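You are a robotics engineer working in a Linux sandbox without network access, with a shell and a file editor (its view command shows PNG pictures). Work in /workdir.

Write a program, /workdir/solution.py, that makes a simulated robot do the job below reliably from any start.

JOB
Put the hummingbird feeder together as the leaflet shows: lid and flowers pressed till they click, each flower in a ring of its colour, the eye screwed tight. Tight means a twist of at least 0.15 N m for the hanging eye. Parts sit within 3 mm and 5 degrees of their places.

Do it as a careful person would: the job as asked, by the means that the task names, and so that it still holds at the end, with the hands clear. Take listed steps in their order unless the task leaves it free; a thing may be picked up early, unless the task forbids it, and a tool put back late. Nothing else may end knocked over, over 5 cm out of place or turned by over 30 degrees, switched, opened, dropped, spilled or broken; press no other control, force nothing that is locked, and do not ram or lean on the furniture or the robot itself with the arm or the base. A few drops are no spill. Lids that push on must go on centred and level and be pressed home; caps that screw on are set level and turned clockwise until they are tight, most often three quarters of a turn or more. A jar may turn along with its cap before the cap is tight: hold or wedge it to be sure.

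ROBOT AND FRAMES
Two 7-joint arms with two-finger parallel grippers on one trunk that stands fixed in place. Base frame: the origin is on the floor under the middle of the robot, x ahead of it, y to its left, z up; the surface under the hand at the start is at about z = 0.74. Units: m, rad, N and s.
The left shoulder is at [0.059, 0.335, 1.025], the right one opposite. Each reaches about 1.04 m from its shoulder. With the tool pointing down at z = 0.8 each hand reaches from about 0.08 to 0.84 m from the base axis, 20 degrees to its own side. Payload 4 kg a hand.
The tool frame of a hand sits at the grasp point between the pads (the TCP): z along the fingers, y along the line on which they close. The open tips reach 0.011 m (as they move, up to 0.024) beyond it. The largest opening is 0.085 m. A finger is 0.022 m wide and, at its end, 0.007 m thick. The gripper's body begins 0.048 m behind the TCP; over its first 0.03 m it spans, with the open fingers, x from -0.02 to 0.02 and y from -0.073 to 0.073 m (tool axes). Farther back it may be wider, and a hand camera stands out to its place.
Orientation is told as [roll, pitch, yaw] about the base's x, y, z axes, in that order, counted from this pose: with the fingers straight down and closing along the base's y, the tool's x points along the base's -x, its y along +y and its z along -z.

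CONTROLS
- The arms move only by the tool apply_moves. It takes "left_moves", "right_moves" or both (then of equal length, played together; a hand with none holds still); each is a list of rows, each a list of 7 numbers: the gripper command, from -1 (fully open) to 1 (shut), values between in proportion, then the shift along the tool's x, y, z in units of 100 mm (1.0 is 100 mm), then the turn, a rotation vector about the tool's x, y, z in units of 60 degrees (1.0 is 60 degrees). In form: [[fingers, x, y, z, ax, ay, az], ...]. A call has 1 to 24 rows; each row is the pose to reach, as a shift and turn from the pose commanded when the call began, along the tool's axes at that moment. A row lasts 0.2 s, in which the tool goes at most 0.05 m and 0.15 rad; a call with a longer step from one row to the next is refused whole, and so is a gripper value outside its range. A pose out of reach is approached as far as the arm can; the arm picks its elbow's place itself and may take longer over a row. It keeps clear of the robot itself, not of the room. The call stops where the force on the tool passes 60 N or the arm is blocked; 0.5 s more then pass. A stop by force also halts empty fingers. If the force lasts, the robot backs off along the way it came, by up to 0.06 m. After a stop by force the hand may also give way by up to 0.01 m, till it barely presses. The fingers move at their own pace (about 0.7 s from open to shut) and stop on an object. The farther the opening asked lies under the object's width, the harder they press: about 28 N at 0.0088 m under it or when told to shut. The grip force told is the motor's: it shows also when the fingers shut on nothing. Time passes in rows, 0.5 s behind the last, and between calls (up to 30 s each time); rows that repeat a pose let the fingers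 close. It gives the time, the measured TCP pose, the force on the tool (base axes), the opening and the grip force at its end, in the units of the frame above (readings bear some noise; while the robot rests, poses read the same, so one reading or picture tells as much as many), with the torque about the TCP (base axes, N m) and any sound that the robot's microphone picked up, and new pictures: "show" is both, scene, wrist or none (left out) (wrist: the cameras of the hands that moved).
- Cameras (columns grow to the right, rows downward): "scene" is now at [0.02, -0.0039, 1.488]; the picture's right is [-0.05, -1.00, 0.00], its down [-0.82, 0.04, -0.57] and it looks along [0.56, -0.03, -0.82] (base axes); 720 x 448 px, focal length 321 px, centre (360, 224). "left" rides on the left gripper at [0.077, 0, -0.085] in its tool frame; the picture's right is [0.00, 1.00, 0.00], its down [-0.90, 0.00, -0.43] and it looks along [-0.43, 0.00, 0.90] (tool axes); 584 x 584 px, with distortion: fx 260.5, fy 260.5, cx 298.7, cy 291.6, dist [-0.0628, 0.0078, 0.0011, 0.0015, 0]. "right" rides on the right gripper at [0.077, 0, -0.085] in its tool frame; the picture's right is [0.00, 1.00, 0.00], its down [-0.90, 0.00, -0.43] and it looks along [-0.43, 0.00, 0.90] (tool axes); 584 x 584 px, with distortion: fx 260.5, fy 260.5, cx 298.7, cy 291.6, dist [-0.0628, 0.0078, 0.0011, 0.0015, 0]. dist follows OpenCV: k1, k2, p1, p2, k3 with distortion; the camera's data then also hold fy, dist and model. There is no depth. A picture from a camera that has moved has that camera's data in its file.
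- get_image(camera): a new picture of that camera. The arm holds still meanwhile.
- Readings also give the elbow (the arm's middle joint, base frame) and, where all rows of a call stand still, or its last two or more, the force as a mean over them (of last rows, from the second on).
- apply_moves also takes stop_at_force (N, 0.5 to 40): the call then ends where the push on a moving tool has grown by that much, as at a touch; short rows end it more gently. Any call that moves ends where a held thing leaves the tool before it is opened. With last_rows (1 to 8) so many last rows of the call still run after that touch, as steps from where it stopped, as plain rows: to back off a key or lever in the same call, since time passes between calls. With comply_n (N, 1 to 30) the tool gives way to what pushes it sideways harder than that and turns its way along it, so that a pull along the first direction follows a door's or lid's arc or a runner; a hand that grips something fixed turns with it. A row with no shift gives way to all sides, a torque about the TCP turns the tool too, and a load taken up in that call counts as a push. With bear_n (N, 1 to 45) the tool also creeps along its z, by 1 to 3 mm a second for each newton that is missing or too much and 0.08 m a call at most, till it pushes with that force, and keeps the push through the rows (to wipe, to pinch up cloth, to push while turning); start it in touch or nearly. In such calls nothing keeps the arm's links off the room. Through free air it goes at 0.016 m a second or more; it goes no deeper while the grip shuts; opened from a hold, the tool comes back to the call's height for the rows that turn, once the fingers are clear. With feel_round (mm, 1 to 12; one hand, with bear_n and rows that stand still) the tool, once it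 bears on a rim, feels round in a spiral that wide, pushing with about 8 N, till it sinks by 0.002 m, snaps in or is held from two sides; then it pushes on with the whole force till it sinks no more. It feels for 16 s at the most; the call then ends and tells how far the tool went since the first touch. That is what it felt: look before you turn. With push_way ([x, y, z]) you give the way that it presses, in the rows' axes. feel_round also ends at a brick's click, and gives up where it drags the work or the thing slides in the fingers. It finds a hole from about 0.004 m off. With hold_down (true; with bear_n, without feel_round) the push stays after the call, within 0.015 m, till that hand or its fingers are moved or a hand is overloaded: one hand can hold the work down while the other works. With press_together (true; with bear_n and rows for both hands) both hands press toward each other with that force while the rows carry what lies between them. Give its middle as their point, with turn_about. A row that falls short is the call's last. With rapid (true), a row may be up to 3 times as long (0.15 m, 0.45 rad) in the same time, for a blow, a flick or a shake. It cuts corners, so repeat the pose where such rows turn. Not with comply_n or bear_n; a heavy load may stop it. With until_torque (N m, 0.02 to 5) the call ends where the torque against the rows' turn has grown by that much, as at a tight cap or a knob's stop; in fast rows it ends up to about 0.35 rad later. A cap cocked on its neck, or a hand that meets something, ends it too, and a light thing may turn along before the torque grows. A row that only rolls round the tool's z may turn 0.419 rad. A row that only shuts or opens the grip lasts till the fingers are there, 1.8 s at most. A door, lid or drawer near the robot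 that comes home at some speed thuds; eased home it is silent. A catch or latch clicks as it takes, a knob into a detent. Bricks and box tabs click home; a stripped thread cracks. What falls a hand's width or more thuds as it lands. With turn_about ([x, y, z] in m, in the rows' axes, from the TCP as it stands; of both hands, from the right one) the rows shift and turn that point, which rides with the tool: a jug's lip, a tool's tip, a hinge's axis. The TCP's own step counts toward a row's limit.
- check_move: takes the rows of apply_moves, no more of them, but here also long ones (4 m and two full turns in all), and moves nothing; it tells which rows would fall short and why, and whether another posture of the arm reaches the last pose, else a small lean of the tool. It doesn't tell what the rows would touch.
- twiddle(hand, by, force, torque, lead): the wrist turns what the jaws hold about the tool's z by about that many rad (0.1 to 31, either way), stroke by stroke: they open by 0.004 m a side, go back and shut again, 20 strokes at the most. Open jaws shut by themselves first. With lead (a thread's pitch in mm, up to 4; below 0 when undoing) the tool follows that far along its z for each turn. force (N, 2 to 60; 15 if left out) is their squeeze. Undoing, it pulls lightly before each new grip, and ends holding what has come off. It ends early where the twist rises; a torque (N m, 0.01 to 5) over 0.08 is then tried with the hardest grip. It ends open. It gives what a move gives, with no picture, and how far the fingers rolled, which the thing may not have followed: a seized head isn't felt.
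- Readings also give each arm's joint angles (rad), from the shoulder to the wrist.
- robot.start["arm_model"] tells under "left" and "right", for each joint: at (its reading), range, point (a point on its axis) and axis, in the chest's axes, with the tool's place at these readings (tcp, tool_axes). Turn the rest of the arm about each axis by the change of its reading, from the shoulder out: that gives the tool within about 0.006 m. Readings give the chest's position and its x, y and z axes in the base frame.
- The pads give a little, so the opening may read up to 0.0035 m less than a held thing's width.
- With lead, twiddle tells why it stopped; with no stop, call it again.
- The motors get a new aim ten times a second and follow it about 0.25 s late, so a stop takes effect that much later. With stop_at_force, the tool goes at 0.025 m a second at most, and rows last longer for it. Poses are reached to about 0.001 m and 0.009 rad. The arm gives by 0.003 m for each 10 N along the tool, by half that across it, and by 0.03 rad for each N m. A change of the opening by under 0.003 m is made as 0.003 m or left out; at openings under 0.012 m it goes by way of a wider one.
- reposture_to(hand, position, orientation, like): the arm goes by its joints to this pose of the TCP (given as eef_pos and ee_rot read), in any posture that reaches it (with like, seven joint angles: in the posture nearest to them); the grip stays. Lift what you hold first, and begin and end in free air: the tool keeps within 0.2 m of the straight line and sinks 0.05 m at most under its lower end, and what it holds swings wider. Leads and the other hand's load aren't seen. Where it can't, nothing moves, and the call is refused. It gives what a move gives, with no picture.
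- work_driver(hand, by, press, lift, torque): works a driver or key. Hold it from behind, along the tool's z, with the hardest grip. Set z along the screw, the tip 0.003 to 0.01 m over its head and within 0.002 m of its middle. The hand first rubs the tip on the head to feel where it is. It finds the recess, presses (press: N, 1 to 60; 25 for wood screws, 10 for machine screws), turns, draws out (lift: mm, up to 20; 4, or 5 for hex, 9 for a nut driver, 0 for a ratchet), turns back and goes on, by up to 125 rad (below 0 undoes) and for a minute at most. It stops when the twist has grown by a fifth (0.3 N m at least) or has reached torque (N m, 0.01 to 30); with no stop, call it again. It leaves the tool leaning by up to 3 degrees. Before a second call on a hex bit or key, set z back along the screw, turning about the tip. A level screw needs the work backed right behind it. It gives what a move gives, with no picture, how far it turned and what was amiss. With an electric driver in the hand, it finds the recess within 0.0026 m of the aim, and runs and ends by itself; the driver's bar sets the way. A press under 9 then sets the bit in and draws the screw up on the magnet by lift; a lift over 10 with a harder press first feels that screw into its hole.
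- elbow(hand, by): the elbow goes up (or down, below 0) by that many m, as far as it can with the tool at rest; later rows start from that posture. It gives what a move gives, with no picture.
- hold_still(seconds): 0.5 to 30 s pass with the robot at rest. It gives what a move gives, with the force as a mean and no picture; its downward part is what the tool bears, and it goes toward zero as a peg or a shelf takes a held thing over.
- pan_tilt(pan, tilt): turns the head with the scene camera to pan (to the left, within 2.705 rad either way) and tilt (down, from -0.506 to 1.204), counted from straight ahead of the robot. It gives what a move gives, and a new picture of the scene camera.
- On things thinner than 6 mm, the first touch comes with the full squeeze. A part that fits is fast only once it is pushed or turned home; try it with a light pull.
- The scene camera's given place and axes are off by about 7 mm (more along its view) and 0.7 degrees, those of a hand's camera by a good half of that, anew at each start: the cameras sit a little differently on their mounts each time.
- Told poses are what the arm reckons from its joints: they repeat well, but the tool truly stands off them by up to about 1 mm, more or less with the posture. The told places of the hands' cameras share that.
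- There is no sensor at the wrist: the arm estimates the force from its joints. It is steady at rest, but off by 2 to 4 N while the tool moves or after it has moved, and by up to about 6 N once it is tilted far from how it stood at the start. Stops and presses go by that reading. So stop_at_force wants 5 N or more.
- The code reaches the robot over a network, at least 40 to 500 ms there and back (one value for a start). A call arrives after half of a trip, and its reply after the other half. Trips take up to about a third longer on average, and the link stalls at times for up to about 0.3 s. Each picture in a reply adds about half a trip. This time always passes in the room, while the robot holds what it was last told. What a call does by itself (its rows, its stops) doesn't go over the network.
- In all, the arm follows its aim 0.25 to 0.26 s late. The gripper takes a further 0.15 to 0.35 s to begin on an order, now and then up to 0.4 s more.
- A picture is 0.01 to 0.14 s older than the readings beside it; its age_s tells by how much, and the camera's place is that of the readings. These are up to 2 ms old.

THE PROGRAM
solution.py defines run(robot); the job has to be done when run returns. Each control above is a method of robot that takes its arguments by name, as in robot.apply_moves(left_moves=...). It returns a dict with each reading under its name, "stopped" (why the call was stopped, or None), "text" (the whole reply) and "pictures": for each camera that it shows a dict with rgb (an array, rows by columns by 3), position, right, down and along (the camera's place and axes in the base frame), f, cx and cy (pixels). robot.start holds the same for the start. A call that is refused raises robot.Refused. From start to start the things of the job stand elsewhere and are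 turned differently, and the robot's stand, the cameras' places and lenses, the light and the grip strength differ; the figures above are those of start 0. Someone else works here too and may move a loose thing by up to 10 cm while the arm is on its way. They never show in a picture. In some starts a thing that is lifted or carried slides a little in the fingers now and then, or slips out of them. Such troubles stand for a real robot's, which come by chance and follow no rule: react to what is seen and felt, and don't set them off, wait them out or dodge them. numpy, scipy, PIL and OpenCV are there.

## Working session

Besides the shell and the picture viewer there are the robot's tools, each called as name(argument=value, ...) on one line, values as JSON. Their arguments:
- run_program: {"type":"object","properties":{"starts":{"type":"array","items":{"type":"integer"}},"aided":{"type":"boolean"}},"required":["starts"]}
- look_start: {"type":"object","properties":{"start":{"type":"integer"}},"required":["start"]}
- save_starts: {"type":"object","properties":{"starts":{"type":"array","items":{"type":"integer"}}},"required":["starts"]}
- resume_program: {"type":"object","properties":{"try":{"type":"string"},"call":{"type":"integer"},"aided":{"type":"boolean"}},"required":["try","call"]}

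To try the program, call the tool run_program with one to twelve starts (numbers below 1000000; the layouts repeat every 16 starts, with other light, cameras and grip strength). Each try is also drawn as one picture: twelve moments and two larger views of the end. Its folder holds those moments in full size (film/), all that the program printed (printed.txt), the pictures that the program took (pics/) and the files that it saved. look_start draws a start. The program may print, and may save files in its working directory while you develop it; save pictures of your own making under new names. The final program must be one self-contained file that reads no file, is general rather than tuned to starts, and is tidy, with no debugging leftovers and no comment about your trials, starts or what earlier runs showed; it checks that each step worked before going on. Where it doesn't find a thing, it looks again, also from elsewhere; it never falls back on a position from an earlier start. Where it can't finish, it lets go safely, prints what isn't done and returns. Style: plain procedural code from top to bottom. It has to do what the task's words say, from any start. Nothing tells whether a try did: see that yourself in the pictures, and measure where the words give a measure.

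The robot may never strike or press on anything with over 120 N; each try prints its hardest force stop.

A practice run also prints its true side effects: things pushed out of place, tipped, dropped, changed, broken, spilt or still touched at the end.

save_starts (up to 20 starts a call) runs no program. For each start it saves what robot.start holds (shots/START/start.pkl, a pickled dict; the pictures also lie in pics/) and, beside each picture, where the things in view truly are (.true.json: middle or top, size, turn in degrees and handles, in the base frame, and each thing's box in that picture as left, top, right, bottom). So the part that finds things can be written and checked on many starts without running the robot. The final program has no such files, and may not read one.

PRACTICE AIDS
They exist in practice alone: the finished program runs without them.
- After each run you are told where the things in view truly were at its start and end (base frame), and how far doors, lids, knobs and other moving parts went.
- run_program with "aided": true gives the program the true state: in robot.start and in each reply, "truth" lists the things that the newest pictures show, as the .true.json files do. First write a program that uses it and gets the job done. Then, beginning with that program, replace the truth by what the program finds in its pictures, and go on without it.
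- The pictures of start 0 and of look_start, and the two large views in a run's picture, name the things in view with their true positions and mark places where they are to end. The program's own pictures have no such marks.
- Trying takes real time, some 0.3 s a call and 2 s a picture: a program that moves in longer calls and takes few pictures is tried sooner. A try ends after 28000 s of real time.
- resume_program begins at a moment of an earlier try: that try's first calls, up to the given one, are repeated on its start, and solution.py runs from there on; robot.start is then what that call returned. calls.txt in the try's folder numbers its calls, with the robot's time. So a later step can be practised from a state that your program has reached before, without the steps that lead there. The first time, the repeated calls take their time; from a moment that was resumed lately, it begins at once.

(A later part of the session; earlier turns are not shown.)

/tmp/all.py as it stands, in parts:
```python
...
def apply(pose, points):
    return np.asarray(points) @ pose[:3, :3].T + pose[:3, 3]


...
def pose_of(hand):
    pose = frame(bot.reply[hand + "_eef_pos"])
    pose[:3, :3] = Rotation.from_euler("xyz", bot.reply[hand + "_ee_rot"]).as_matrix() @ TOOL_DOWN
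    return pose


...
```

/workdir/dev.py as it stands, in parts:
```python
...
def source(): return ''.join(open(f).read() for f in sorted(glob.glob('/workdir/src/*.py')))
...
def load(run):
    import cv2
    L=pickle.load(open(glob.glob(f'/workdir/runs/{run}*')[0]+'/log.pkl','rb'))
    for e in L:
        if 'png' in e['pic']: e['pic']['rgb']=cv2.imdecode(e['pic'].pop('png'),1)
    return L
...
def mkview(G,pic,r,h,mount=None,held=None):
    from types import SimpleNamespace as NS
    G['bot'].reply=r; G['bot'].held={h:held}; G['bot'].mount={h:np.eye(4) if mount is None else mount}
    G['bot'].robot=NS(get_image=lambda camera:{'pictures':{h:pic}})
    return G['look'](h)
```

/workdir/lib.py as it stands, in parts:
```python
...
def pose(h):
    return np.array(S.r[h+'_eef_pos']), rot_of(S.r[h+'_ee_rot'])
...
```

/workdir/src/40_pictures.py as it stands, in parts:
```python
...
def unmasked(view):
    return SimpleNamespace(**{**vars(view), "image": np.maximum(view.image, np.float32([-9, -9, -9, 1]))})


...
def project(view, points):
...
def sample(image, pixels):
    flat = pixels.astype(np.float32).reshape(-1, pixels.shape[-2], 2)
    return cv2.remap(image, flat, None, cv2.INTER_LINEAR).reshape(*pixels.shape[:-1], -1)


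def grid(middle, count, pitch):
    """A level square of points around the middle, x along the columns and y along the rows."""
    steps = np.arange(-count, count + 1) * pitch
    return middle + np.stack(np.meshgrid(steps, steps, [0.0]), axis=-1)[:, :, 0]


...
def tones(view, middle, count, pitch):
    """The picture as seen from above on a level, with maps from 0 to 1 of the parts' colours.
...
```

```bash
cd /workdir && cat dev.py t_list.py sheet.py; ls; ls runs | tail -20; nproc
```

```text
import glob,pickle,time,json,os
import numpy as np
np.set_printoptions(precision=4,suppress=True,linewidth=170)
def source(): return ''.join(open(f).read() for f in sorted(glob.glob('/workdir/src/*.py')))
class Proxy:
    def __init__(s,robot,verbose=1):
        s._r=robot; s.start=robot.start; s.Refused=robot.Refused; s.log=[]; s.last=robot.start; s.verbose=verbose; s.n=0; s.tag=''; s.extra=lambda h:{}
    def __getattr__(s,name):
        f=getattr(s._r,name)
        def g(**kw):
            s.n+=1
            try: r=f(**kw)
            except s.Refused as e:
                s.n-=1; print('      REFUSED',name,str(e)[:300],{k:np.round(v,2).tolist() for k,v in kw.items() if k in('position','like')},s.last.get(str(kw.get('hand'))+'_joint angles')); raise
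            if 'left_eef_pos' in r: s.last=r
            for c,p in (r.get('pictures') or {}).items():
                s.log.append(dict(n=s.n,tag=s.tag,h=c,pic=p,r={k:v for k,v in s.last.items() if k not in('pictures','text','arm_model','truth')},truth=r.get('truth'),**s.extra(c)))
            if name!='get_image' and name!='check_move':
                h=kw.get('hand') or ('left' if 'left_moves' in kw else 'right')
                extra={k:v for k,v in r.items() if k not in s.start and 'joints allow' not in k and 'mean force' not in k and k not in('pictures','truth') and not k.startswith('stopped') and 'still pressing' not in k and 'stops so far' not in k}
                if s.verbose>1 or (s.verbose and (r['stopped'] or extra)):
                    opt={k:v for k,v in kw.items() if k in('stop_at_force','bear_n','feel_round','until_torque')}
                    print(f"    #{s.n} {r['clock']:.1f} {name[:5]} {h[0]} p",r[h+'_eef_pos'],'F',r[h+'_ft_force'],'w',r[h+'_gripper_width'],r[h+'_grasp_force'],opt or '',(r['stopped'] or '').replace('the force on the tool changed by as much as was asked','FORCE').split('; the commanded')[0][:130],extra or '')
            return r
        return g
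    def save(s):
        import cv2
        for e in s.log:
            if 'rgb' in e['pic']:
                p=dict(e['pic']); p['png']=cv2.imencode('.png',p.pop('rgb'))[1]; e['pic']=p
        pickle.dump(s.log,open('log.pkl','wb'))
def load(run):
    import cv2
    L=pickle.load(open(glob.glob(f'/workdir/runs/{run}*')[0]+'/log.pkl','rb'))
    for e in L:
        if 'png' in e['pic']: e['pic']['rgb']=cv2.imdecode(e['pic'].pop('png'),1)
    return L
NAMES={'feeder dish':'dish','red feeder lid':'lid','yellow feeder flower':'yellow flower','white feeder flower':'white flower','perch ring':'perch','spacer tube':'spacer','ant moat':'moat','hanging eye':'eye'}
def mkview(G,pic,r,h,mount=None,held=None):
    from types import SimpleNamespace as NS
    G['bot'].reply=r; G['bot'].held={h:held}; G['bot'].mount={h:np.eye(4) if mount is None else mount}
    G['bot'].robot=NS(get_image=lambda camera:{'pictures':{h:pic}})
    return G['look'](h)
import sys
from dev import load
L=load(sys.argv[1])
print([(i,e['n'],e['h'][0],e['tag'][:16]) for i,e in enumerate(L) if len(sys.argv)<3 or sys.argv[2] in e['tag']])
import sys,cv2,numpy as np
from dev import load
L=load(sys.argv[1])
idx=eval(sys.argv[2]) if len(sys.argv)>2 else range(len(L))
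ims=[]
for i in idx:
    e=L[i]; im=e['pic']['rgb'][...,::-1]
    if e['h']=='scene': im=cv2.resize(im[40:332,214:506],(584,584),interpolation=cv2.INTER_CUBIC)
    else: im=im[::-1,::-1].copy()
    cv2.putText(im,f"{i} #{e['n']} {e['h'][0]} {e['tag']}",(5,575),0,0.7,(255,255,0),2); ims.append(im)
n=4 if len(ims)>9 else 3 if len(ims)>4 else 2
while len(ims)%n: ims.append(ims[0]*0)
o=np.vstack([np.hstack(ims[i:i+n]) for i in range(0,len(ims),n)])
if n>=3: o=cv2.resize(o,None,fx=2.4/n,fy=2.4/n,interpolation=cv2.INTER_AREA)
cv2.imwrite('pics/a.png',o)
cam.py
dev.py
driver.py
ed.py
lib.py
pics
res.sh
runs
sheet.py
shots
solution.py
src
src_031
start0
t_col.py
t_col2.py
t_crop.py
t_crop2.py
t_eye.py
t_false.py
t_false2.py
t_false3.py
t_gaps.py
t_heldperch.py
t_hold.py
t_list.py
t_maps.py
t_marks.py
t_match.py
t_nut.py
t_onfeeder.py
t_plan.py
t_ports.py
t_ref.py
t_shape.py
t_sp.py
t_sp2.py
t_sp3.py
t_spacer2.py
t_spacer_data.py
t_spokes.py
t_spokes2.py
t_spokes_data.py
t_spot.py
t_table.py
031_start5
031_start6
031_start7
031_start8
032_start1
032_start2
032_start5
032_start6
033_start0
033_start10
033_start11
033_start12
033_start13
033_start14
033_start15
033_start3
033_start4
033_start7
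033_start8
033_start9
2
```

```bash
cd /workdir && grep -v "match " runs/033_start3/printed.txt | cut -c1-210 | sed -n '/perch$/,$p' | head -70; echo; grep -v "match " runs/033_start15/printed.txt | cut -c1-210 | sed -n '/perch$/,/spacer$/p' | head -50
```

```text
== #384 t=753 perch
  examine True perch at [ 0.463 -0.17   0.747] tilt 0 turn 96 | err [-0.1  0.8  1. ] true tilt 0 yaw 65.0
  pick left b-84 l38
  again perch at [ 0.462 -0.17   0.747] tilt 0 turn 96 | err [-1.2  0.6  1. ] true tilt 0 yaw 65.0
  width 0.0389
  held perch at [0.432 0.042 0.9  ] tilt 0 turn -134 | err [-2.5 -0.9  1.7] true tilt 0 yaw -165.0 moved [-1.6 -1.2 -0. ]
  aim left b45 l38 lid at [0.507 0.12  0.778] tilt 0 turn -44 | err [-1.1  0.1  0. ] true tilt 0 yaw -44.0
    #415 816.3 apply l p [0.5015, 0.1136, 0.8041] F [-0.9, -1.0, 1.2] w 0.0389 26.5 {'stop_at_force': 7} stopped in row 6 (left hand): FORCE 
  lower above 0.8
  on feeder perch at [0.506 0.12  0.777] tilt 0 turn 101 | err [-1.8  0.5 -4.7] true tilt 0 yaw -169.0 111111
Trouble: the perch doesn't sit right.
== #424 t=835 perch
  survey  [('perch', 0.1, -0.36), ('eye', 0.73, -0.28), ('moat', 0.67, -0.2), ('spacer', 0.68, 0.16)]
  on feeder perch at [0.507 0.119 0.777] tilt 0 turn 101 | err [-1.5  0.4 -5.1] true tilt 0 yaw -169.0 111111
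  pick left b41 l38
  again perch at [0.506 0.119 0.777] tilt 0 turn 101 | err [-1.9  0.4 -5.1] true tilt 0 yaw -169.0
    #466 927.8 apply l p [0.4997, 0.1121, 0.8043] F [-0.3, -1.1, 2.2] w 0.0559 0.4 {'stop_at_force': 7} stopped in row 9 (left hand): FORCE 
    #467 929.0 apply l p [0.4996, 0.1121, 0.8043] F [-0.9, -1.5, 2.0] w 0.0559 0.6 {'stop_at_force': 7} stopped in row 3 (left hand): FORCE 
Trouble: the left hand met something beside the perch.
== #468 t=930 perch
  survey  [('perch', 0.1, -0.36), ('eye', 0.73, -0.28), ('moat', 0.67, -0.2), ('spacer', 0.68, 0.16)]
  on feeder perch at [0.506 0.119 0.777] tilt 0 turn 101 | err [-1.5  0.4 -4.9] true tilt 0 yaw -169.0 111111
  pick left b41 l20
  again perch at [0.505 0.118 0.777] tilt 0 turn 101 | err [-2.9 -0.7 -4.9] true tilt 0 yaw -169.0
    #512 1028.3 apply l p [0.5015, 0.1153, 0.804] F [-0.6, 0.3, 2.8] w 0.0559 0.6 {'stop_at_force': 7} stopped in row 10 (left hand): FORCE 
    #513 1029.5 apply l p [0.5016, 0.1149, 0.804] F [-0.5, -0.5, 2.2] w 0.0559 0.2 {'stop_at_force': 7} stopped in row 3 (left hand): FORCE 
Trouble: the left hand met something beside the perch.
Not done: perch, spacer, moat, eye.
FINAL [('dis', 0, 800, 0), ('per', 1, 782, 0, -5), ('spa', 175, 757, 0), ('moa', 358, 752, 0), ('lid', 0, 778, 0), ('yel', 50, 777, 0), ('yel', 50, 777, 0), ('yel', 50, 777, 0), ('whi', 51, 777, 0), ('whi', 49,
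cpu 55.073274676 clock 1040.3 calls 517

== #464 t=942 perch
  examine True perch at [ 0.514 -0.174  0.747] tilt 0 turn 48 | err [ 0.6 -0.1  1. ] true tilt 0 yaw 138.0
  pick left b-12 l38
  again perch at [ 0.514 -0.173  0.747] tilt 0 turn 48 | err [1.2 1.1 1. ] true tilt 0 yaw 138.0
  width 0.0389
  held perch at [0.483 0.212 0.9  ] tilt 0 turn -90 | err [1.7 0.2 0.8] true tilt 0 yaw 0.0 moved [ 1.9  0.5 -0. ]
  aim left b-150 l38 lid at [0.437 0.114 0.778] tilt 0 turn 0 | err [1.5 0.8 0. ] true tilt 0 yaw 0.0
    #495 1008.2 apply l p [0.4433, 0.118, 0.8166] F [-1.2, -0.3, 0.3] w 0.0389 22.4 {'stop_at_force': 7} stopped in row 4 (left hand): FORCE 
    #496 1010.0 apply l p [0.4438, 0.1187, 0.8025] F [-1.8, 2.3, 1.7] w 0.0389 22.4 {'stop_at_force': 7} stopped in row 6 (left hand): FORCE 
  lower above -0.9
  on feeder perch at [0.438 0.115 0.784] tilt 0 turn 35 | err [0.3 0.4 2. ] true tilt 0 yaw 5.0 111111
Trouble: the perch doesn't sit right.
== #505 t=1022 perch
  survey  [('perch', 0.42, 0.11), ('eye', 0.7, -0.15), ('moat', 0.73, -0.07), ('spacer', 0.68, 0.09)]
  on feeder perch at [0.438 0.116 0.784] tilt 0 turn 35 | err [0.3 0.5 2.2] true tilt 0 yaw 5.0 111111
  pick right b94 l38
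  again perch at [0.437 0.114 0.784] tilt 0 turn 35 | err [-0.6 -0.8  2.2] true tilt 0 yaw 5.0
  width 0.0389
  held perch at [0.438 0.011 0.9  ] tilt 0 turn 30 | err [ 0.3 -0.4  1.9] true tilt 0 yaw 0.0 moved [-0.2  1.4  0. ]
  aim right b90 l38 lid at [0.437 0.114 0.778] tilt 0 turn 0 | err [ 0.3 -0.6  0. ] true tilt 0 yaw 0.0
    #555 1133.7 apply r p [0.4384, 0.1033, 0.8047] F [0.9, -2.3, 0.4] w 0.0389 23.1 {'stop_at_force': 7} stopped in row 7 (right hand): FORCE 
  lower above 1.0
  on feeder perch at [0.439 0.116 0.784] tilt 0 turn 30 | err [0.9 0.9 2.2] true tilt 0 yaw 0.0 111111
The perch is in place.
== #565 t=1156 spacer
```

```bash
cd /workdir && for r in runs/032_* runs/033_*; do echo -n "$r "; grep FINAL $r/printed.txt | grep -o "('per'[^)]*)\|('eye'[^)]*)\|('moa'[^)]*)\|('spa'[^)]*)" | tr '\n' ' '; grep "on feeder perch" $r/printed.txt | cut -c38-110 | tr '\n' ';'; echo; done
```

```text
runs/032_start1 ('per', 246, 746, 0, 26) ('spa', 248, 757, 0) ('moa', 298, 752, 0) ('eye', 211, 749, 108) 
runs/032_start2 ('per', 1, 782, 0, 0) ('spa', 0, 807, 0) ('moa', 0, 837, 0) ('eye', 0, 872, 0) 0.784] tilt 0 turn 99 | err [ 0.1 -0.1  2.1] true tilt 0 yaw 69.0 111111;0.785] tilt 0 turn 99 | err [ 0.2 -0.1  2.5] true tilt 0 yaw 69.0 111111;0.785] tilt 0 turn 104 | err [-0.6  0.5  2.9] true tilt 0 yaw 74.0 111111;
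runs/032_start5 ('per', 1, 782, 0, 0) ('spa', 0, 807, 0) ('moa', 0, 837, 0) ('eye', 0, 873, 0) 84] tilt 0 turn 88 | err [-0.7  1.   2.1] true tilt 0 yaw 179.0 111111;
runs/032_start6 ('per', 1, 782, 0, 0) ('spa', 0, 807, 0) ('moa', 0, 837, 0) ('eye', 0, 873, 0) 83] tilt 0 turn 1 | err [0.8 0.2 1.5] true tilt 0 yaw -30.0 111111;
runs/033_start0 ('per', 1, 782, 0, 0) ('spa', 0, 807, 0) ('moa', 0, 837, 0) ('eye', 0, 873, 0) 85] tilt 0 turn 29 | err [-2.2  0.1  2.8] true tilt 0 yaw -120.0 111111;
runs/033_start10 ('per', 1, 782, 0, -1) ('spa', 0, 807, 0) ('moa', 0, 837, 0) ('eye', 0, 873, 0) 0.783] tilt 0 turn 75 | err [-0.9  0.3  0.6] true tilt 0 yaw -75.0 111111;
runs/033_start11 ('per', 1, 782, 0, 0) ('spa', 1, 807, 0) ('moa', 1, 837, 0) ('eye', 0, 873, 0) 0.784] tilt 0 turn 75 | err [ 0.8 -1.   1.9] true tilt 0 yaw 165.0 111111;
runs/033_start12 ('per', 1, 782, 0, 0) ('spa', 0, 807, 0) ('moa', 0, 837, 0) ('eye', 0, 873, 0) 84] tilt 0 turn 103 | err [-2.3  0.3  2.5] true tilt 0 yaw -47.0 111111;
runs/033_start13 ('per', 1, 782, 0, 0) ('spa', 235, 757, 0) ('moa', 213, 752, 0) ('eye', 341, 749, 108) 0.784] tilt 0 turn 103 | err [-0.8 -0.5  1.7] true tilt 0 yaw -47.0 11111;
runs/033_start14 ('per', 1, 782, 0, 1) ('spa', 297, 757, 0) ('moa', 217, 752, 0) ('eye', 134, 749, 108) 0.785] tilt 0 turn 29 | err [-1.7 -0.2  3.3] true tilt 0 yaw 119.0 111111;
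runs/033_start15 ('per', 1, 782, 0, 0) ('spa', 0, 807, 0) ('moa', 0, 837, 0) ('eye', 0, 873, 0) 84] tilt 0 turn 35 | err [0.3 0.4 2. ] true tilt 0 yaw 5.0 111111;84] tilt 0 turn 35 | err [0.3 0.5 2.2] true tilt 0 yaw 5.0 111111;84] tilt 0 turn 30 | err [0.9 0.9 2.2] true tilt 0 yaw 0.0 111111;
runs/033_start3 ('per', 1, 782, 0, -5) ('spa', 175, 757, 0) ('moa', 358, 752, 0) ('eye', 460, 749, 108) 77] tilt 0 turn 101 | err [-1.8  0.5 -4.7] true tilt 0 yaw -169.0 111111;77] tilt 0 turn 101 | err [-1.5  0.4 -5.1] true tilt 0 yaw -169.0 111111;77] tilt 0 turn 101 | err [-1.5  0.4 -4.9] true tilt 0 yaw -169.0 111111;
runs/033_start4 ('per', 1, 782, 0, 0) ('moa', 1, 837, 0) ('eye', 0, 873, 0) 0.783] tilt 0 turn 45 | err [0.5 0.2 1.1] true tilt 0 yaw -105.0 111111;
runs/033_start7 ('per', 1, 782, 0, 0) ('spa', 0, 807, 0) ('moa', 1, 837, 0) ('eye', 0, 873, 0) 0.783] tilt 0 turn 59 | err [-1.7  1.5  1.4] true tilt 0 yaw 28.0 111111;
runs/033_start8 ('per', 1, 782, 0, -1) ('spa', 0, 807, 0) ('moa', 1, 837, 0) ('eye', 0, 873, 0) 0.783] tilt 0 turn 74 | err [-1.1 -0.2  1.5] true tilt 0 yaw 164.0 111111;
runs/033_start9 ('per', 1, 782, 0, -1) ('spa', 0, 807, 0) ('moa', 1, 837, 0) ('eye', 0, 873, 0) 0.785] tilt 0 turn 45 | err [-0.8  0.4  3.1] true tilt 0 yaw 16.0 111111;
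```

```bash
cd /workdir && python t_list.py 033_start13 perch; python t_list.py 033_start15 flower; grep -v "match " runs/033_start13/printed.txt | cut -c1-200 | sed -n '/perch$/,$p' | head -60
```

```text
[(66, 378, 'r', 'examine perch'), (67, 380, 'r', 'examine perch'), (68, 386, 'r', 'again perch'), (69, 401, 'r', 'aim perch'), (76, 435, 'r', 'confirm perch'), (77, 437, 'r', 'confirm perch'), (78, 443, 'l', 'examine perch'), (79, 445, 'l', 'examine perch'), (80, 451, 'l', 'again perch'), (81, 459, 'l', 'aim perch'), (82, 473, 'r', 'confirm perch'), (83, 475, 'r', 'confirm perch')]
[(30, 135, 'l', 'examine yellow f'), (31, 137, 'l', 'examine yellow f'), (32, 143, 'l', 'again yellow flo'), (33, 153, 'l', 'aim yellow flowe'), (34, 168, 'l', 'confirm yellow f'), (35, 170, 'l', 'confirm yellow f'), (36, 174, 'l', 'examine yellow f'), (37, 176, 'l', 'examine yellow f'), (38, 182, 'l', 'again yellow flo'), (39, 192, 'l', 'aim yellow flowe'), (40, 207, 'l', 'confirm yellow f'), (41, 209, 'l', 'confirm yellow f'), (42, 213, 'l', 'examine yellow f'), (43, 215, 'l', 'examine yellow f'), (44, 221, 'l', 'again yellow flo'), (45, 229, 'l', 'aim yellow flowe'), (46, 244, 'l', 'confirm yellow f'), (47, 246, 'l', 'confirm yellow f'), (48, 250, 'l', 'examine white fl'), (49, 252, 'l', 'examine white fl'), (50, 258, 'l', 'again white flow'), (51, 267, 'l', 'aim white flower'), (52, 281, 'l', 'confirm white fl'), (53, 283, 'l', 'confirm white fl'), (54, 287, 'l', 'examine white fl'), (55, 289, 'l', 'examine white fl'), (56, 295, 'l', 'again white flow'), (57, 305, 'l', 'aim white flower'), (58, 320, 'l', 'confirm white fl'), (59, 322, 'l', 'confirm white fl'), (60, 328, 'r', 'examine white fl'), (61, 330, 'r', 'examine white fl'), (88, 422, 'l', 'confirm white fl'), (89, 424, 'l', 'confirm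 white fl'), (90, 430, 'r', 'examine white fl'), (91, 432, 'r', 'examine white fl'), (92, 438, 'r', 'again white flow'), (93, 446, 'r', 'aim white flower'), (94, 462, 'l', 'confirm white fl'), (95, 464, 'l', 'confirm white fl')]
== #374 t=756 perch
  examine True perch at [ 0.443 -0.285  0.747] tilt 0 turn 105 | err [-0.5 -0.1  1. ] true tilt 0 yaw 75.0
  pick right b-75 l38
  again perch at [ 0.443 -0.285  0.747] tilt 0 turn 105 | err [-0.5  0.2  1. ] true tilt 0 yaw 75.0
  width 0.0388
     CARRY FAILED right False [ 0.441  -0.2753  0.92  ] [ 0.47   -0.1607  0.92  ] b-75 l38 b163 l38 [0.524, 0.504, -0.141, 1.904, 0.749, 1.175, -2.428]
      REFUSED reposture_to it found no way there; nothing moved {'position': [0.47, -0.16, 1.0], 'like': [-0.04, 0.86, -0.56, 1.01, -0.04, 1.89, 2.38]} [0.49, 0.379, -0.183, 1.789, 0.691, 1.368, -2.27
  held perch at [ 0.46  -0.158  0.9  ] tilt 0 turn -17 | err [0.  0.3 0.4] true tilt 0 yaw -47.0 moved [-0.3  0.4  0. ]
Trouble: the lid isn't in view.
    #405 819.1 apply r p [0.4049, 0.1518, 0.7668] F [1.4, 2.4, 3.7] w 0.0388 35.5 {'stop_at_force': 6} stopped in row 9 (right hand): FORCE 
== #407 t=822 perch
  survey  [('perch', 0.4, 0.16), ('spacer', 0.5, -0.44), ('eye', 0.7, -0.29), ('moat', 0.67, -0.06), ('spacer', 0.67, 0.06)]
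  on feeder False 111111
  examine True perch at [0.402 0.159 0.747] tilt 0 turn 60 | err [ 1.6 -1.5  1. ] true tilt 0 yaw -90.0
  pick left b-120 l38
  again perch at [0.401 0.16  0.747] tilt 0 turn 60 | err [ 1.  -1.5  1. ] true tilt 0 yaw -90.0
  width 0.0388
  held perch at [0.432 0.054 0.899] tilt 0 turn 103 | err [ 1.1 -1.7  1.5] true tilt 0 yaw -47.0 moved [ 0.9 -0.6  0. ]
  aim left b-76 l38 lid at [ 0.457 -0.05   0.778] tilt 0 turn -47 | err [ 1.2 -1.9  0. ] true tilt 0 yaw -47.0
    #465 942.9 apply l p [0.4535, -0.0402, 0.8036] F [2.8, 1.1, 1.7] w 0.0388 36.2 {'stop_at_force': 7} stopped in row 7 (left hand): FORCE 
  lower above 0.0
  on feeder perch at [ 0.455 -0.049  0.784] tilt 0 turn 103 | err [-0.8 -0.5  1.7] true tilt 0 yaw -47.0 111111
The perch is in place.
== #475 t=964 spacer
  examine False spacer at [0.667 0.06  0.758] tilt 0 turn 0 | err [ 3.6 -4.   0.5] true tilt 0 yaw 21.0
  examine False spacer at [ 0.495 -0.438  0.758] tilt 0 turn 0 | err [-167.7 -502.3    0.5] true tilt 0 yaw 21.0
  survey {'wide': False} [('eye', 0.7, -0.28), ('moat', 0.67, -0.06), ('spacer', 0.67, 0.06)]
  survey {'wide': True} [('eye', 0.7, -0.29), ('moat', 0.67, -0.06), ('spacer', 0.67, 0.07)]
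Trouble: no spacer is to be seen.
== #547 t=1129 spacer
  survey  [('eye', 0.7, -0.28), ('moat', 0.67, -0.06), ('spacer', 0.67, 0.06)]
  on feeder False 111111
  examine False spacer at [0.666 0.06  0.758] tilt 0 turn 0 | err [ 3.  -4.1  0.5] true tilt 0 yaw 21.0
  survey {'wide': False} [('eye', 0.7, -0.29), ('moat', 0.67, -0.06), ('spacer', 0.67, 0.06)]
  survey {'wide': True} [('eye', 0.7, -0.29), ('moat', 0.67, -0.06), ('spacer', 0.67, 0.07)]
Trouble: no spacer is to be seen.
== #647 t=1356 spacer
  survey  [('eye', 0.7, -0.28), ('moat', 0.67, -0.06), ('spacer', 0.66, 0.06)]
  on feeder False 111111
  examine False spacer at [0.663 0.062 0.758] tilt 0 turn 0 | err [ 0.4 -1.8  0.5] true tilt 0 yaw 21.0
  survey {'wide': False} [('eye', 0.7, -0.28), ('moat', 0.67, -0.06), ('spacer', 0.67, 0.06)]
  survey {'wide': True} [('eye', 0.7, -0.28), ('moat', 0.67, -0.06), ('spacer', 0.67, 0.07)]
Trouble: no spacer is to be seen.
Not done: spacer, moat, eye.
FINAL [('dis', 0, 800, 0), ('per', 1, 782, 0, 0), ('spa', 235, 757, 0), ('moa', 213, 752, 0), ('lid', 0, 778, 0), ('yel', 50, 777, 0), ('yel', 50, 777, 0), ('yel', 50, 777, 0), ('whi', 50, 777, 0), ('
cpu 67.460116133 clock 1592.4 calls 749
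```

```bash
cd /workdir && python - <<'E'
import cv2,numpy as np
from dev import load
L=load('033_start13'); M=load('033_start15')
ims=[L[69]['pic']['rgb'][::-1,::-1,::-1],M[61]['pic']['rgb'][::-1,::-1,::-1]]
cv2.imwrite('pics/a.png',np.hstack(ims))
E
```

```text
(no output)
```

View /workdir/pics/a.png

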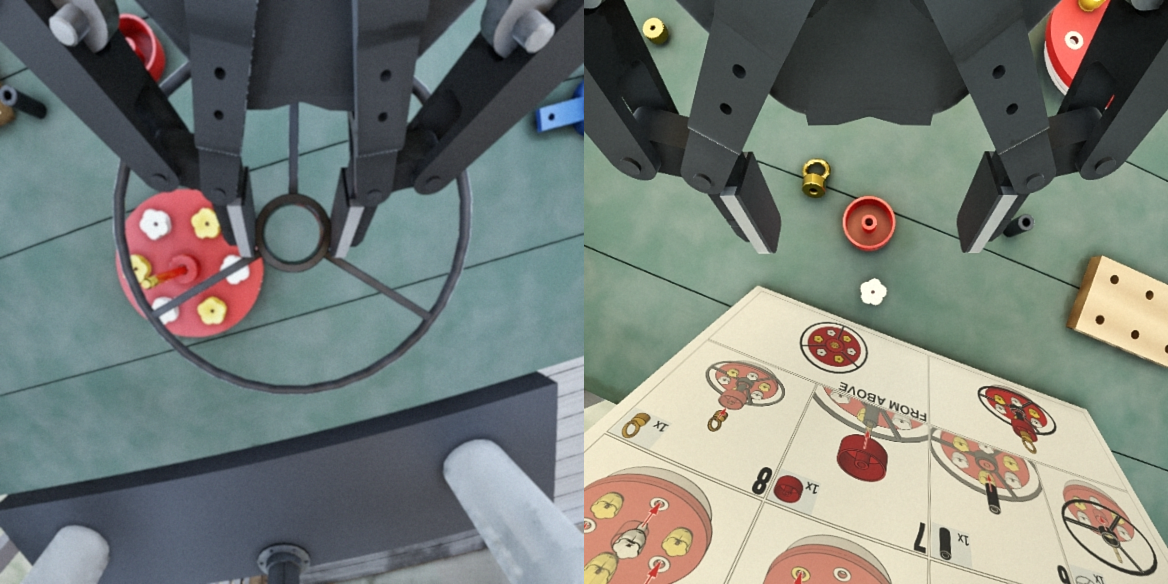

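```bash
cd /workdir && cat > t_hue.py <<'E'
import sys,glob,os
exec(open('dev.py').read()); exec(source())
G=globals()
out={}
for run_ in sorted(glob.glob('runs/03[23]_*')):
    L=load(os.path.basename(run_)+'/..'+'/'+os.path.basename(run_)) if 0 else None
    import cv2
    L=pickle.load(open(run_+'/log.pkl','rb'))
    row=[]
    for i,e in enumerate(L):
        tag=e['tag']
        if 'flower' not in tag or not e['truth']: continue
        if not (tag.startswith('examine') and i and L[i-1]['tag']==tag or tag.startswith('aim') or tag.startswith('again')): continue
        e['pic']['rgb']=cv2.imdecode(e['pic']['png'],1)
        v=mkview(G,e['pic'],e['r'],e['h'],e['mount'],None)
        if tag.startswith('aim'):
            c=apply(pose_of(e['h'])@e['held'].pose,0.016*UP); v=unmasked(v) if 0 else v
            T=[t for t in e['truth'] if 'feeder flower' in t['name']]
            if not T: continue
            t=min(T,key=lambda t:norm(np.array(t['centre'])-c))
            m=tones(v,c,45,0.001)
            im=sample(v.image,project(v,grid(c,6,0.001)))
            below = grid(np.append(v.pose[:2, 3], TABLE), 30, 0.008)
            hue=np.median(m['hue'][39:52,39:52])
        else:
            T=[t for t in e['truth'] if 'feeder flower' in t['name']]
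            ref=v.pose[:3,3] if tag.startswith('examine') else pose_of(e['h'])[:3,3]
            t=min(T,key=lambda t:norm((np.array(t['centre'])-ref)[:2]))
            if norm((np.array(t['centre'])-ref)[:2])>0.03: continue
            m=tones(v,np.array(t['centre'])+0.004*UP,45,0.001); hue=np.median(m['hue'][39:52,39:52])
        out.setdefault((tag.split()[0],t['name'][:5]),[]).append((round(float(hue),2),run_[5:],i,t['tilt']))
for k,v in sorted(out.items()):
    v.sort(); print(k,len(v),v[:4],'...',v[len(v)//2][0],'...',v[-4:])
E
python t_hue.py
```

```text
('again', 'white') 50 [(-0.63, '033_start15', 50, 0), (-0.56, '033_start15', 56, 0), (-0.42, '033_start7', 68, 0), (-0.4, '033_start10', 58, 0)] ... -0.29 ... [(-0.22, '033_start14', 63, 0), (-0.22, '033_start4', 50, 0), (-0.15, '032_start5', 50, 0), (-0.15, '033_start15', 92, 0)]
('again', 'yello') 51 [(0.51, '033_start3', 32, 0), (0.56, '033_start0', 34, 0), (0.59, '033_start8', 32, 0), (0.64, '033_start13', 38, 0)] ... 1.0 ... [(1.35, '033_start14', 57, 0), (1.37, '032_start6', 44, 0), (1.39, '032_start5', 38, 0), (1.55, '033_start3', 44, 0)]
('aim', 'white') 48 [(-0.49, '033_start8', 68, 0), (-0.41, '033_start10', 65, 0), (-0.39, '032_start1', 53, 1), (-0.39, '033_start3', 61, 1)] ... -0.3 ... [(-0.23, '033_start9', 74, 1), (-0.2, '033_start8', 62, 1), (-0.19, '033_start3', 73, 0), (-0.19, '033_start4', 51, 0)]
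('aim', 'yello') 48 [(0.59, '033_start3', 39, 1), (0.73, '033_start10', 45, 1), (0.75, '032_start2', 56, 0), (0.77, '033_start13', 33, 1)] ... 0.92 ... [(1.18, '033_start14', 33, 2), (1.19, '032_start6', 45, 1), (1.2, '032_start6', 39, 1), (1.23, '032_start5', 39, 1)]
('examine', 'white') 52 [(-0.4, '033_start7', 55, 0), (-0.38, '033_start3', 59, 0), (-0.37, '032_start2', 78, 0), (-0.35, '033_start10', 69, 0)] ... -0.29 ... [(-0.2, '033_start9', 78, 0), (-0.16, '033_start10', 57, 0), (-0.07, '033_start15', 91, 0), (-0.04, '033_start15', 61, 0)]
('examine', 'yello') 56 [(0.35, '033_start3', 43, 0), (0.36, '033_start3', 51, 0), (0.41, '033_start3', 55, 0), (0.43, '033_start3', 31, 0)] ... 0.8 ... [(1.19, '033_start0', 33, 0), (1.27, '033_start0', 39, 0), (1.3, '032_start2', 35, 0), (1.32, '033_start11', 43, 0)]
```

```bash
cd /workdir && cat t_spot.py | head -50; ls shots/100 shots/100/pics; python - <<'E'
import pickle
s=pickle.load(open('/workdir/shots/100/start.pkl','rb')); print(s.keys())
import json; print(json.load(open(__import__('glob').glob('/workdir/shots/100/pics/*left*.true.json')[0])))
E
```

```text
from dev import *
import sys,collections
exec(source())
def cases():
    for s in list(range(16))+list(range(100,120)):
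        d=pickle.load(open(f'shots/{s}/start.pkl','rb'))
        T=[t for f in glob.glob(f'shots/{s}/pics/*.true.json') for t in json.load(open(f))['things']]
        for h in HANDS: yield f'{s}{h[0]}',d['pictures'][h],d,h,T
stat=collections.defaultdict(list); t0=time.time()
for name,pic,r,h,T in cases():
    T=list({(t['name'],tuple(t['centre'])):t for t in T}.values())
    v=mkview(globals(),pic,r,h)
    def vis(p,rad):
        ring=np.array(p)+rad*heading(np.linspace(0,6.28,24)); ring[:,2]=0.755
        return sample(v.image,project(v,ring)[None])[...,3].mean()>0.95 and np.abs((np.array(p)-v.pose[:3,3])[:2]).max()<0.3
    for kind,z in (('dish',0.768),('lid',0.751),('perch',0.744)):
        p,sc=spot_large(v,kind,z); t=[t for t in T if NAMES.get(t['name'])==kind][0]
        e=norm((p-t['centre'])[:2])
        stat[kind+(' hit' if e<0.025 else ' false')].append(sc)
        if e>0.025 and vis(t['centre'],0.08): print(name,'missed',kind,sc)
    F=spot_small(v)
    for f in F:
        near=[t for t in T if norm((f.place-t['centre'])[:2])<0.025]
        if not any(NAMES.get(t['name'])==f.kind for t in near):
            lidp=[t for t in T if 'lid' in t['name']][0]['centre']
            if not any('thumb' in t['name'] for t in near) or f.kind!='yellow flower': print(name,'FALSE',f.kind,f.place.round(3),[t['name'] for t in near],f.info[:3],{k:round(float(x),2) for k,x in f.info[3].items()},'lid %.2f'%norm((f.place-lidp)[:2]))
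        else: stat[f.kind].append([f.info[0],f.info[1],f.info[2],f.info[3]['table']])
    for t in T:
        k=NAMES.get(t['name'])
        if k and k not in LARGE and vis(t['centre'],0.04) and not any(f.kind==k and norm((f.place-t['centre'])[:2])<0.025 for f in F): print(name,'MISSED',k,t['centre'])
for k,x in stat.items(): print(k,len(x),np.percentile(x,[0,10,50,90,100],axis=0).T.round(2).tolist())
print(time.time()-t0)
shots/100:
pics
start.pkl

shots/100/pics:
000_left.json
000_left.png
000_left.true.json
000_right.json
000_right.png
000_right.true.json
000_scene.json
000_scene.png
000_scene.true.json
dict_keys(['stopped', 'text', 'clock', 'left_eef_pos', 'left_ee_rot', 'left_ft_force', 'left_ft_torque', 'left_gripper_width', 'left_grasp_force', 'left_joint angles', 'left_elbow', 'right_eef_pos', 'right_ee_rot', 'right_ft_force', 'right_ft_torque', 'right_gripper_width', 'right_grasp_force', 'right_joint angles', 'right_elbow', 'chest position', 'chest axes', 'head pan, tilt', 'pictures', 'arm_model'])
{'time_s': 0.0, 'things': [{'name': 'feeder dish', 'centre': [0.5, -0.03, 0.8], 'size': [0.144, 0.144, 0.12], 'yaw': 115.0, 'tilt': 0, 'foot_top_z': [0.74, 0.86], 'box': [21, 186, 151, 302]}, {'name': 'perch ring', 'centre': [0.56, -0.287, 0.746], 'size': [0.197, 0.197, 0.015], 'yaw': 174.0, 'tilt': 0, 'foot_top_z': [0.739, 0.754], 'box': [-15, 244, 27, 341]}, {'name': 'spacer tube', 'centre': [0.773, -0.4, 0.757], 'size': [0.018, 0.018, 0.035], 'yaw': -82.0, 'tilt': 0, 'foot_top_z': [0.74, 0.775]}, {'name': 'ant moat', 'centre': [0.763, -0.17, 0.752], 'size': [0.056, 0.055, 0.024], 'yaw': 51.0, 'tilt': 0, 'foot_top_z': [0.74, 0.764], 'box': [56, 375, 96, 407]}, {'name': 'red feeder lid', 'centre': [0.408, 0.244, 0.752], 'size': [0.152, 0.152, 0.024], 'yaw': -110.0, 'tilt':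 0, 'foot_top_z': [0.74, 0.764], 'box': [240, 82, 377, 228]}, {'name': 'yellow feeder flower', 'centre': [0.798, 0.193, 0.752], 'size': [0.026, 0.026, 0.025], 'yaw': 21.0, 'tilt': 0, 'foot_top_z': [0.74, 0.765], 'box': [271, 401, 287, 419]}, {'name': 'white feeder flower', 'centre': [0.635, 0.057, 0.752], 'size': [0.026, 0.026, 0.025], 'yaw': -21.0, 'tilt': 0, 'foot_top_z': [0.74, 0.765], 'box': [171, 325, 191, 343]}, {'name': 'yellow feeder flower', 'centre': [0.718, -0.027, 0.752], 'size': [0.026, 0.026, 0.025], 'yaw': -91.0, 'tilt': 0, 'foot_top_z': [0.74, 0.765], 'box': [132, 366, 151, 385]}, {'name': 'white feeder flower', 'centre': [0.778, -0.076, 0.752], 'size': [0.026, 0.026, 0.025], 'yaw': -56.0, 'tilt': 0, 'foot_top_z': [0.74, 0.765], 'box': [117, 391, 134, 406]}, {'name': 'yellow feeder flower', 'centre': [0.699, 0.353, 0.752], 'size': [0.026, 0.026, 0.025], 'yaw': -40.0, 'tilt': 0, 'foot_top_z': [0.74, 0.765], 'box': [369, 357, 387, 376]}, {'name': 'white feeder flower', 'centre': [0.599, 0.253, 0.752], 'size': [0.026, 0.026, 0.025], 'yaw': -163.0, 'tilt': 0, 'foot_top_z': [0.74, 0.765], 'box': [304, 303, 324, 322]}, {'name': 'hanging eye', 'centre': [0.683, -0.096, 0.749], 'size': [0.037, 0.026, 0.047], 'yaw': 91.0, 'tilt': 108, 'foot_top_z': [0.729, 0.769], 'box': [83, 340, 113, 363]}, {'name': 'flower rack', 'centre': [0.71, 0.17, 0.748], 'size': [0.15, 0.09, 0.016], 'yaw': -90.0, 'tilt': 0, 'foot_top_z': [0.74, 0.756], 'box': [210, 342, 308, 393]}]}
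```

```bash
cd /workdir && cat > t_hue2.py <<'E'
import sys,glob,os
exec(open('dev.py').read()); exec(source())
G=globals()
def cases():
    for s in list(range(16))+list(range(100,120)):
        d=pickle.load(open(f'shots/{s}/start.pkl','rb'))
        for h in HANDS: yield f'shot{s}{h[0]}',d['pictures'][h],d,h,json.load(open(f'shots/{s}/pics/000_{h}.true.json'))['things'],None
    for run_ in sorted(glob.glob('runs/03[23]_*')):
        L=pickle.load(open(run_+'/log.pkl','rb'))
        for i,e in enumerate(L[:30]):
            if e['tag']=='survey':
                e['pic']['rgb']=cv2.imdecode(e['pic']['png'],1); yield f'{run_[5:]}:{i}',e['pic'],e['r'],e['h'],e['truth'],e['mount']
out={}
for name,pic,r,h,T,mount in cases():
    v=mkview(G,pic,r,h,mount)
    for t in T:
        if 'feeder flower' in t['name'] and norm((v.pose[:3,3]-t['centre'])[:2])<0.25:
            m=tones(v,np.array(t['centre'])+0.008*UP,45,0.001)
            if m['seen'][25:66,25:66].min()<1: continue
            # locate brightest
            b=cv2.blur(m['light'],(15,15))[35:56,35:56]; r0,c0=np.unravel_index(b.argmax(),b.shape); r0+=35;c0+=35
            px=project(v,m['points'][r0,c0][None])[0].astype(int)
            out.setdefault(t['name'][:5],[]).append((round(float(np.median(m['hue'][r0-6:r0+7,c0-6:c0+7])),2),name,np.median(pic['rgb'][px[1]-3:px[1]+4,px[0]-3:px[0]+4].reshape(-1,3),axis=0).tolist()))
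for k,v in sorted(out.items()):
    v.sort(); print(k,len(v),*v[:10],'...',v[len(v)//2][0],'...',*v[-10:],sep='\n')
E
python t_hue2.py
```

```text
white
133
(-0.6, '033_start15:2', [232.0, 230.0, 247.0])
(-0.59, '033_start15:2', [231.0, 229.0, 246.0])
(-0.57, '033_start15:2', [228.0, 227.0, 243.0])
(-0.52, '033_start15:3', [224.0, 223.0, 239.0])
(-0.43, '033_start0:1', [255.0, 254.0, 254.0])
(-0.39, '033_start7:1', [255.0, 254.0, 254.0])
(-0.39, '033_start7:1', [255.0, 255.0, 255.0])
(-0.36, '033_start10:2', [224.0, 234.0, 246.0])
(-0.36, '033_start10:2', [228.0, 238.0, 250.0])
(-0.34, '032_start2:5', [251.0, 247.0, 247.0])
...
-0.3
...
(-0.22, '032_start5:3', [236.0, 246.0, 251.0])
(-0.22, '033_start14:1', [254.0, 255.0, 255.0])
(-0.22, '033_start14:2', [255.0, 255.0, 254.0])
(-0.22, '033_start9:3', [237.0, 240.0, 238.0])
(-0.22, 'shot14l', [246.0, 238.0, 233.0])
(-0.21, '033_start9:3', [237.0, 239.0, 237.0])
(-0.2, '033_start14:2', [255.0, 254.0, 253.0])
(-0.2, 'shot9l', [251.0, 255.0, 253.0])
(-0.09, '033_start10:3', [247.0, 254.0, 255.0])
(-0.08, '033_start15:1', [255.0, 255.0, 239.0])
yello
124
(0.2, 'shot103l', [205.0, 209.0, 180.0])
(0.37, '033_start3:2', [221.0, 211.0, 157.0])
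(0.38, '033_start3:3', [214.0, 199.0, 141.0])
(0.4, '033_start3:3', [215.0, 201.0, 142.0])
(0.4, '033_start3:5', [216.0, 204.0, 150.0])
(0.4, 'shot105l', [240.0, 236.0, 185.0])
(0.42, 'shot1l', [224.0, 224.0, 179.0])
(0.43, '033_start15:2', [232.0, 225.0, 179.0])
(0.43, '033_start3:2', [219.0, 203.0, 139.0])
(0.44, '033_start15:3', [226.0, 220.0, 176.0])
...
0.75
...
(1.12, 'shot9r', [252.0, 251.0, 165.0])
(1.13, '032_start5:2', [255.0, 255.0, 173.0])
(1.13, '032_start6:1', [255.0, 254.0, 164.0])
(1.13, '033_start4:3', [247.0, 238.0, 151.0])
(1.15, '032_start2:3', [253.0, 246.0, 155.0])
(1.15, '032_start6:2', [255.0, 254.0, 164.0])
(1.16, '033_start4:2', [250.0, 242.0, 153.0])
(1.2, '033_start12:21', [255.0, 253.0, 166.0])
(1.22, '033_start12:2', [255.0, 255.0, 166.0])
(1.33, '032_start6:3', [255.0, 252.0, 147.0])
```

```bash
cd /workdir && ls -d runs/*103* && python - <<'E'
import pickle,glob
for f in glob.glob('/workdir/runs/*103*/log.pkl'):
    L=pickle.load(open(f,'rb')); print(f,len(L),L[0].keys(),[(i,e.get('tag')) for i,e in enumerate(L)][:80])
E
```

```text
runs/022_start103
/workdir/runs/022_start103/log.pkl 36 dict_keys(['n', 'tag', 'h', 'pic', 'r', 'truth']) [(0, 'survey'), (1, 'survey'), (2, 'survey'), (3, 'survey'), (4, 'survey'), (5, 'survey'), (6, 'survey'), (7, 'survey'), (8, 'side yellow feeder flower'), (9, 'top yellow feeder flower'), (10, 'side red feeder lid'), (11, 'top red feeder lid'), (12, 'side yellow feeder flower'), (13, 'top yellow feeder flower'), (14, 'side white feeder flower'), (15, 'top white feeder flower'), (16, 'side yellow feeder flower'), (17, 'top yellow feeder flower'), (18, 'side ant moat'), (19, 'top ant moat'), (20, 'side feeder dish'), (21, 'top feeder dish'), (22, 'side white feeder flower'), (23, 'top white feeder flower'),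 (24, 'side white feeder flower'), (25, 'top white feeder flower'), (26, 'side spacer tube'), (27, 'top spacer tube'), (28, 'side hanging eye'), (29, 'top hanging eye'), (30, 'side perch ring'), (31, 'top perch ring'), (32, 'side thumb nut'), (33, 'top thumb nut'), (34, 'side thumb nut'), (35, 'top thumb nut')]
```

```bash
cd /workdir && cat > t_hue3.py <<'E'
import sys,glob,os
exec(open('dev.py').read()); exec(source())
G=globals()
out={}
for run_ in sorted(glob.glob('runs/022_*')+glob.glob('runs/03[23]_*')):
    L=pickle.load(open(run_+'/log.pkl','rb'))
    for i,e in enumerate(L):
        if not (e['tag'].startswith('top') or e['tag'].startswith('examine') and L[i-1]['tag']==e['tag']) or 'flower' not in e['tag']: continue
        vs=[]
        for x in (e,L[i-1]):
            if 'png' in x['pic']: x['pic']['rgb']=cv2.imdecode(x['pic']['png'],1)
            vs.append(mkview(G,x['pic'],x['r'],x['h'],x.get('mount')))
        T=[t for t in e['truth'] or [] if 'feeder flower' in t['name']]
        if not T: continue
        t=min(T,key=lambda t:norm((np.array(t['centre'])-vs[0].pose[:3,3])[:2]))
        if norm((np.array(t['centre'])-vs[0].pose[:3,3])[:2])>0.03: continue
        hs=[]
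        for v in vs:
            m=tones(v,np.array(t['centre'])+0.004*UP,45,0.001)
            b=cv2.blur(m['light'],(15,15))[38:53,38:53]; r0,c0=np.unravel_index(b.argmax(),b.shape); r0+=38;c0+=38
            hs.append(round(float(np.median(m['hue'][r0-6:r0+7,c0-6:c0+7])),2))
        out.setdefault(t['name'][:5],[]).append((round(np.mean(hs),2),hs,run_[5:],i))
for k,v in sorted(out.items()):
    v.sort(); print(k,len(v),*v[:8],'...',v[len(v)//2][0],'...',*v[-8:],sep='\n')
E
python t_hue3.py
```

```text
white
55
(np.float64(-0.38), [-0.33, -0.42], '033_start0', 67)
(np.float64(-0.36), [-0.4, -0.31], '033_start7', 55)
(np.float64(-0.36), [-0.38, -0.35], '033_start3', 59)
(np.float64(-0.36), [-0.36, -0.35], '032_start2', 78)
(np.float64(-0.34), [-0.33, -0.35], '033_start8', 66)
(np.float64(-0.34), [-0.33, -0.34], '033_start0', 55)
(np.float64(-0.33), [-0.33, -0.33], '032_start2', 72)
(np.float64(-0.32), [-0.33, -0.32], '032_start6', 61)
...
-0.3
...
(np.float64(-0.22), [-0.22, -0.21], '033_start15', 55)
(np.float64(-0.22), [-0.21, -0.24], '033_start14', 81)
(np.float64(-0.2), [-0.19, -0.22], '033_start14', 75)
(np.float64(-0.17), [-0.26, -0.08], '033_start14', 87)
(np.float64(-0.16), [-0.24, -0.09], '033_start14', 62)
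(np.float64(-0.16), [-0.16, -0.17], '033_start10', 57)
(np.float64(-0.12), [-0.04, -0.19], '033_start15', 61)
(np.float64(-0.06), [-0.06, -0.06], '033_start15', 91)
yello
59
(np.float64(0.3), [0.43, 0.18], '022_start103', 17)
(np.float64(0.34), [0.33, 0.34], '033_start3', 51)
(np.float64(0.34), [0.39, 0.28], '033_start3', 55)
(np.float64(0.38), [0.33, 0.42], '033_start3', 43)
(np.float64(0.38), [0.62, 0.15], '022_start103', 13)
(np.float64(0.44), [0.44, 0.43], '033_start3', 31)
(np.float64(0.49), [0.51, 0.47], '033_start8', 31)
(np.float64(0.51), [0.56, 0.46], '022_start103', 9)
...
0.75
...
(np.float64(0.99), [1.12, 0.85], '033_start9', 50)
(np.float64(1.02), [0.99, 1.04], '032_start5', 43)
(np.float64(1.02), [1.13, 0.91], '033_start0', 33)
(np.float64(1.07), [1.1, 1.04], '033_start12', 42)
(np.float64(1.08), [1.25, 0.91], '032_start2', 35)
(np.float64(1.09), [1.12, 1.06], '032_start5', 37)
(np.float64(1.1), [1.01, 1.2], '033_start14', 50)
(np.float64(1.25), [1.27, 1.24], '033_start11', 43)
```

```bash
cd /workdir && for f in runs/03[0-3]_*/printed.txt; do grep -H -B2 -A4 "slipped out" $f | grep -v "match " | cut -c6-230 | sed 's/printed.txt//' ; done | head -120
```

```text
031_start2/-  again white flower at [0.6693 0.0542 0.7525] tilt 0 turn 0.0 | err [-0.7 -1.8  0.5] true tilt 0 yaw 147.0
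031_start2/-    #275 572.1 apply l p [0.6639, 0.0541, 1.0003] F [-2.2, 0.2, -0.7] w 0.0 32.3  stopped in row 4 (left hand): the held thing left the tool {'heard': 'thud'}
031_start2/:While fitting the white flower: the white flower slipped out of the left hand.
031_start2/-== #275 t=572 white flower
031_start2/-  survey [('perch', 0.37, -0.27), ('spacer', 0.49, -0.44), ('spacer', 0.58, -0.48), ('eye', 0.76, -0.28), ('spacer', 0.64, -0.12), ('moat', 0.64, -0.22), ('white flower', 0.59, 0.1), ('white flower', 0.
032_start2/-  width 0.026
032_start2/-    #199 425.8 apply l p [0.7215, 0.0605, 0.9172] F [-1.8, -0.2, 2.3] w 0.0 32.0  stopped in row 4 (left hand): the held thing left the tool 
032_start2/:Trouble: the yellow flower slipped out of the left hand.
032_start2/-== #199 t=426 yellow flower
032_start2/-  survey  [('perch', 0.37, -0.27), ('spacer', 0.49, -0.44), ('eye', 0.76, -0.28), ('spacer', 0.64, -0.11), ('moat', 0.64, -0.22), ('white ', 0.59, 0.1), ('yellow', 0.74, 0.06), ('white ', 0.67, 0.05), (
032_start2/-  on feeder False 000010
033_start12/-  width 0.0281
033_start12/-    #74 175.6 apply l p [0.5335, 0.2752, 0.9203] F [2.1, 0.9, 0.8] w 0.0 26.3  stopped in row 4 (left hand): the held thing left the tool 
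033_start12/:Trouble: the lid slipped out of the left hand.
033_start12/-== #74 t=176 lid
033_start12/-  survey  [('dish', 0.53, 0.01), ('lid', 0.53, 0.27), ('perch', 0.44, -0.23), ('yellow', 0.72, -0.05), ('yellow', 0.78, -0.07), ('eye', 0.66, -0.32), ('spacer', 0.65, -0.23), ('moat', 0.75, -0.33), ('w
033_start12/-  examine True dish at [0.528 0.009 0.8  ] tilt 0 turn 0 | err [-2.   0.1  0. ] true tilt 0 yaw 153.0
033_start12/-  examine True lid at [0.532 0.265 0.752] tilt 0 turn 94 | err [-1.7 -0.1  0.2] true tilt 0 yaw -146.0
033_start14/-  width 0.026
033_start14/-    #189 414.4 apply l p [0.5228, 0.1206, 0.9197] F [-0.2, 0.0, -0.1] w 0.0 20.5  stopped in row 6 (left hand): the held thing left the tool {'heard': 'thud'}
033_start14/:Trouble: the yellow flower slipped out of the left hand.
033_start14/-== #189 t=414 yellow flower
033_start14/-  survey  [('perch', 0.41, -0.28), ('eye', 0.63, -0.07), ('moat', 0.62, -0.24), ('white ', 0.59, 0.05), ('white ', 0.69, 0.03), ('spacer', 0.79, -0.01), ('yellow', 0.65, 0.38), ('white ', 0.71, 0.3), (
033_start14/-  on feeder False 001000
033_start9/-  width 0.0269
033_start9/-    #75 185.8 apply l p [0.3924, -0.1915, 0.9194] F [0.4, 1.2, 0.6] w 0.0 25.7  stopped in row 12 (left hand): the held thing left the tool 
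033_start9/:Trouble: the lid slipped out of the left hand.
033_start9/-== #75 t=186 lid
033_start9/-  survey  [('dish', 0.59, -0.06), ('lid', 0.35, -0.17), ('perch', 0.5, -0.29), ('yellow', 0.78, -0.16), ('eye', 0.75, -0.32), ('spacer', 0.67, -0.2), ('white ', 0.59, 0.15), ('moat', 0.76, -0.0), ('whit
033_start9/-  examine True dish at [ 0.589 -0.061  0.8  ] tilt 0 turn 0 | err [-1.7  0.   0. ] true tilt 0 yaw 12.0
033_start9/-  examine True lid at [ 0.35  -0.173  0.752] tilt 0 turn 19 | err [-1.7  0.6  0.4] true tilt 0 yaw 19.0
```

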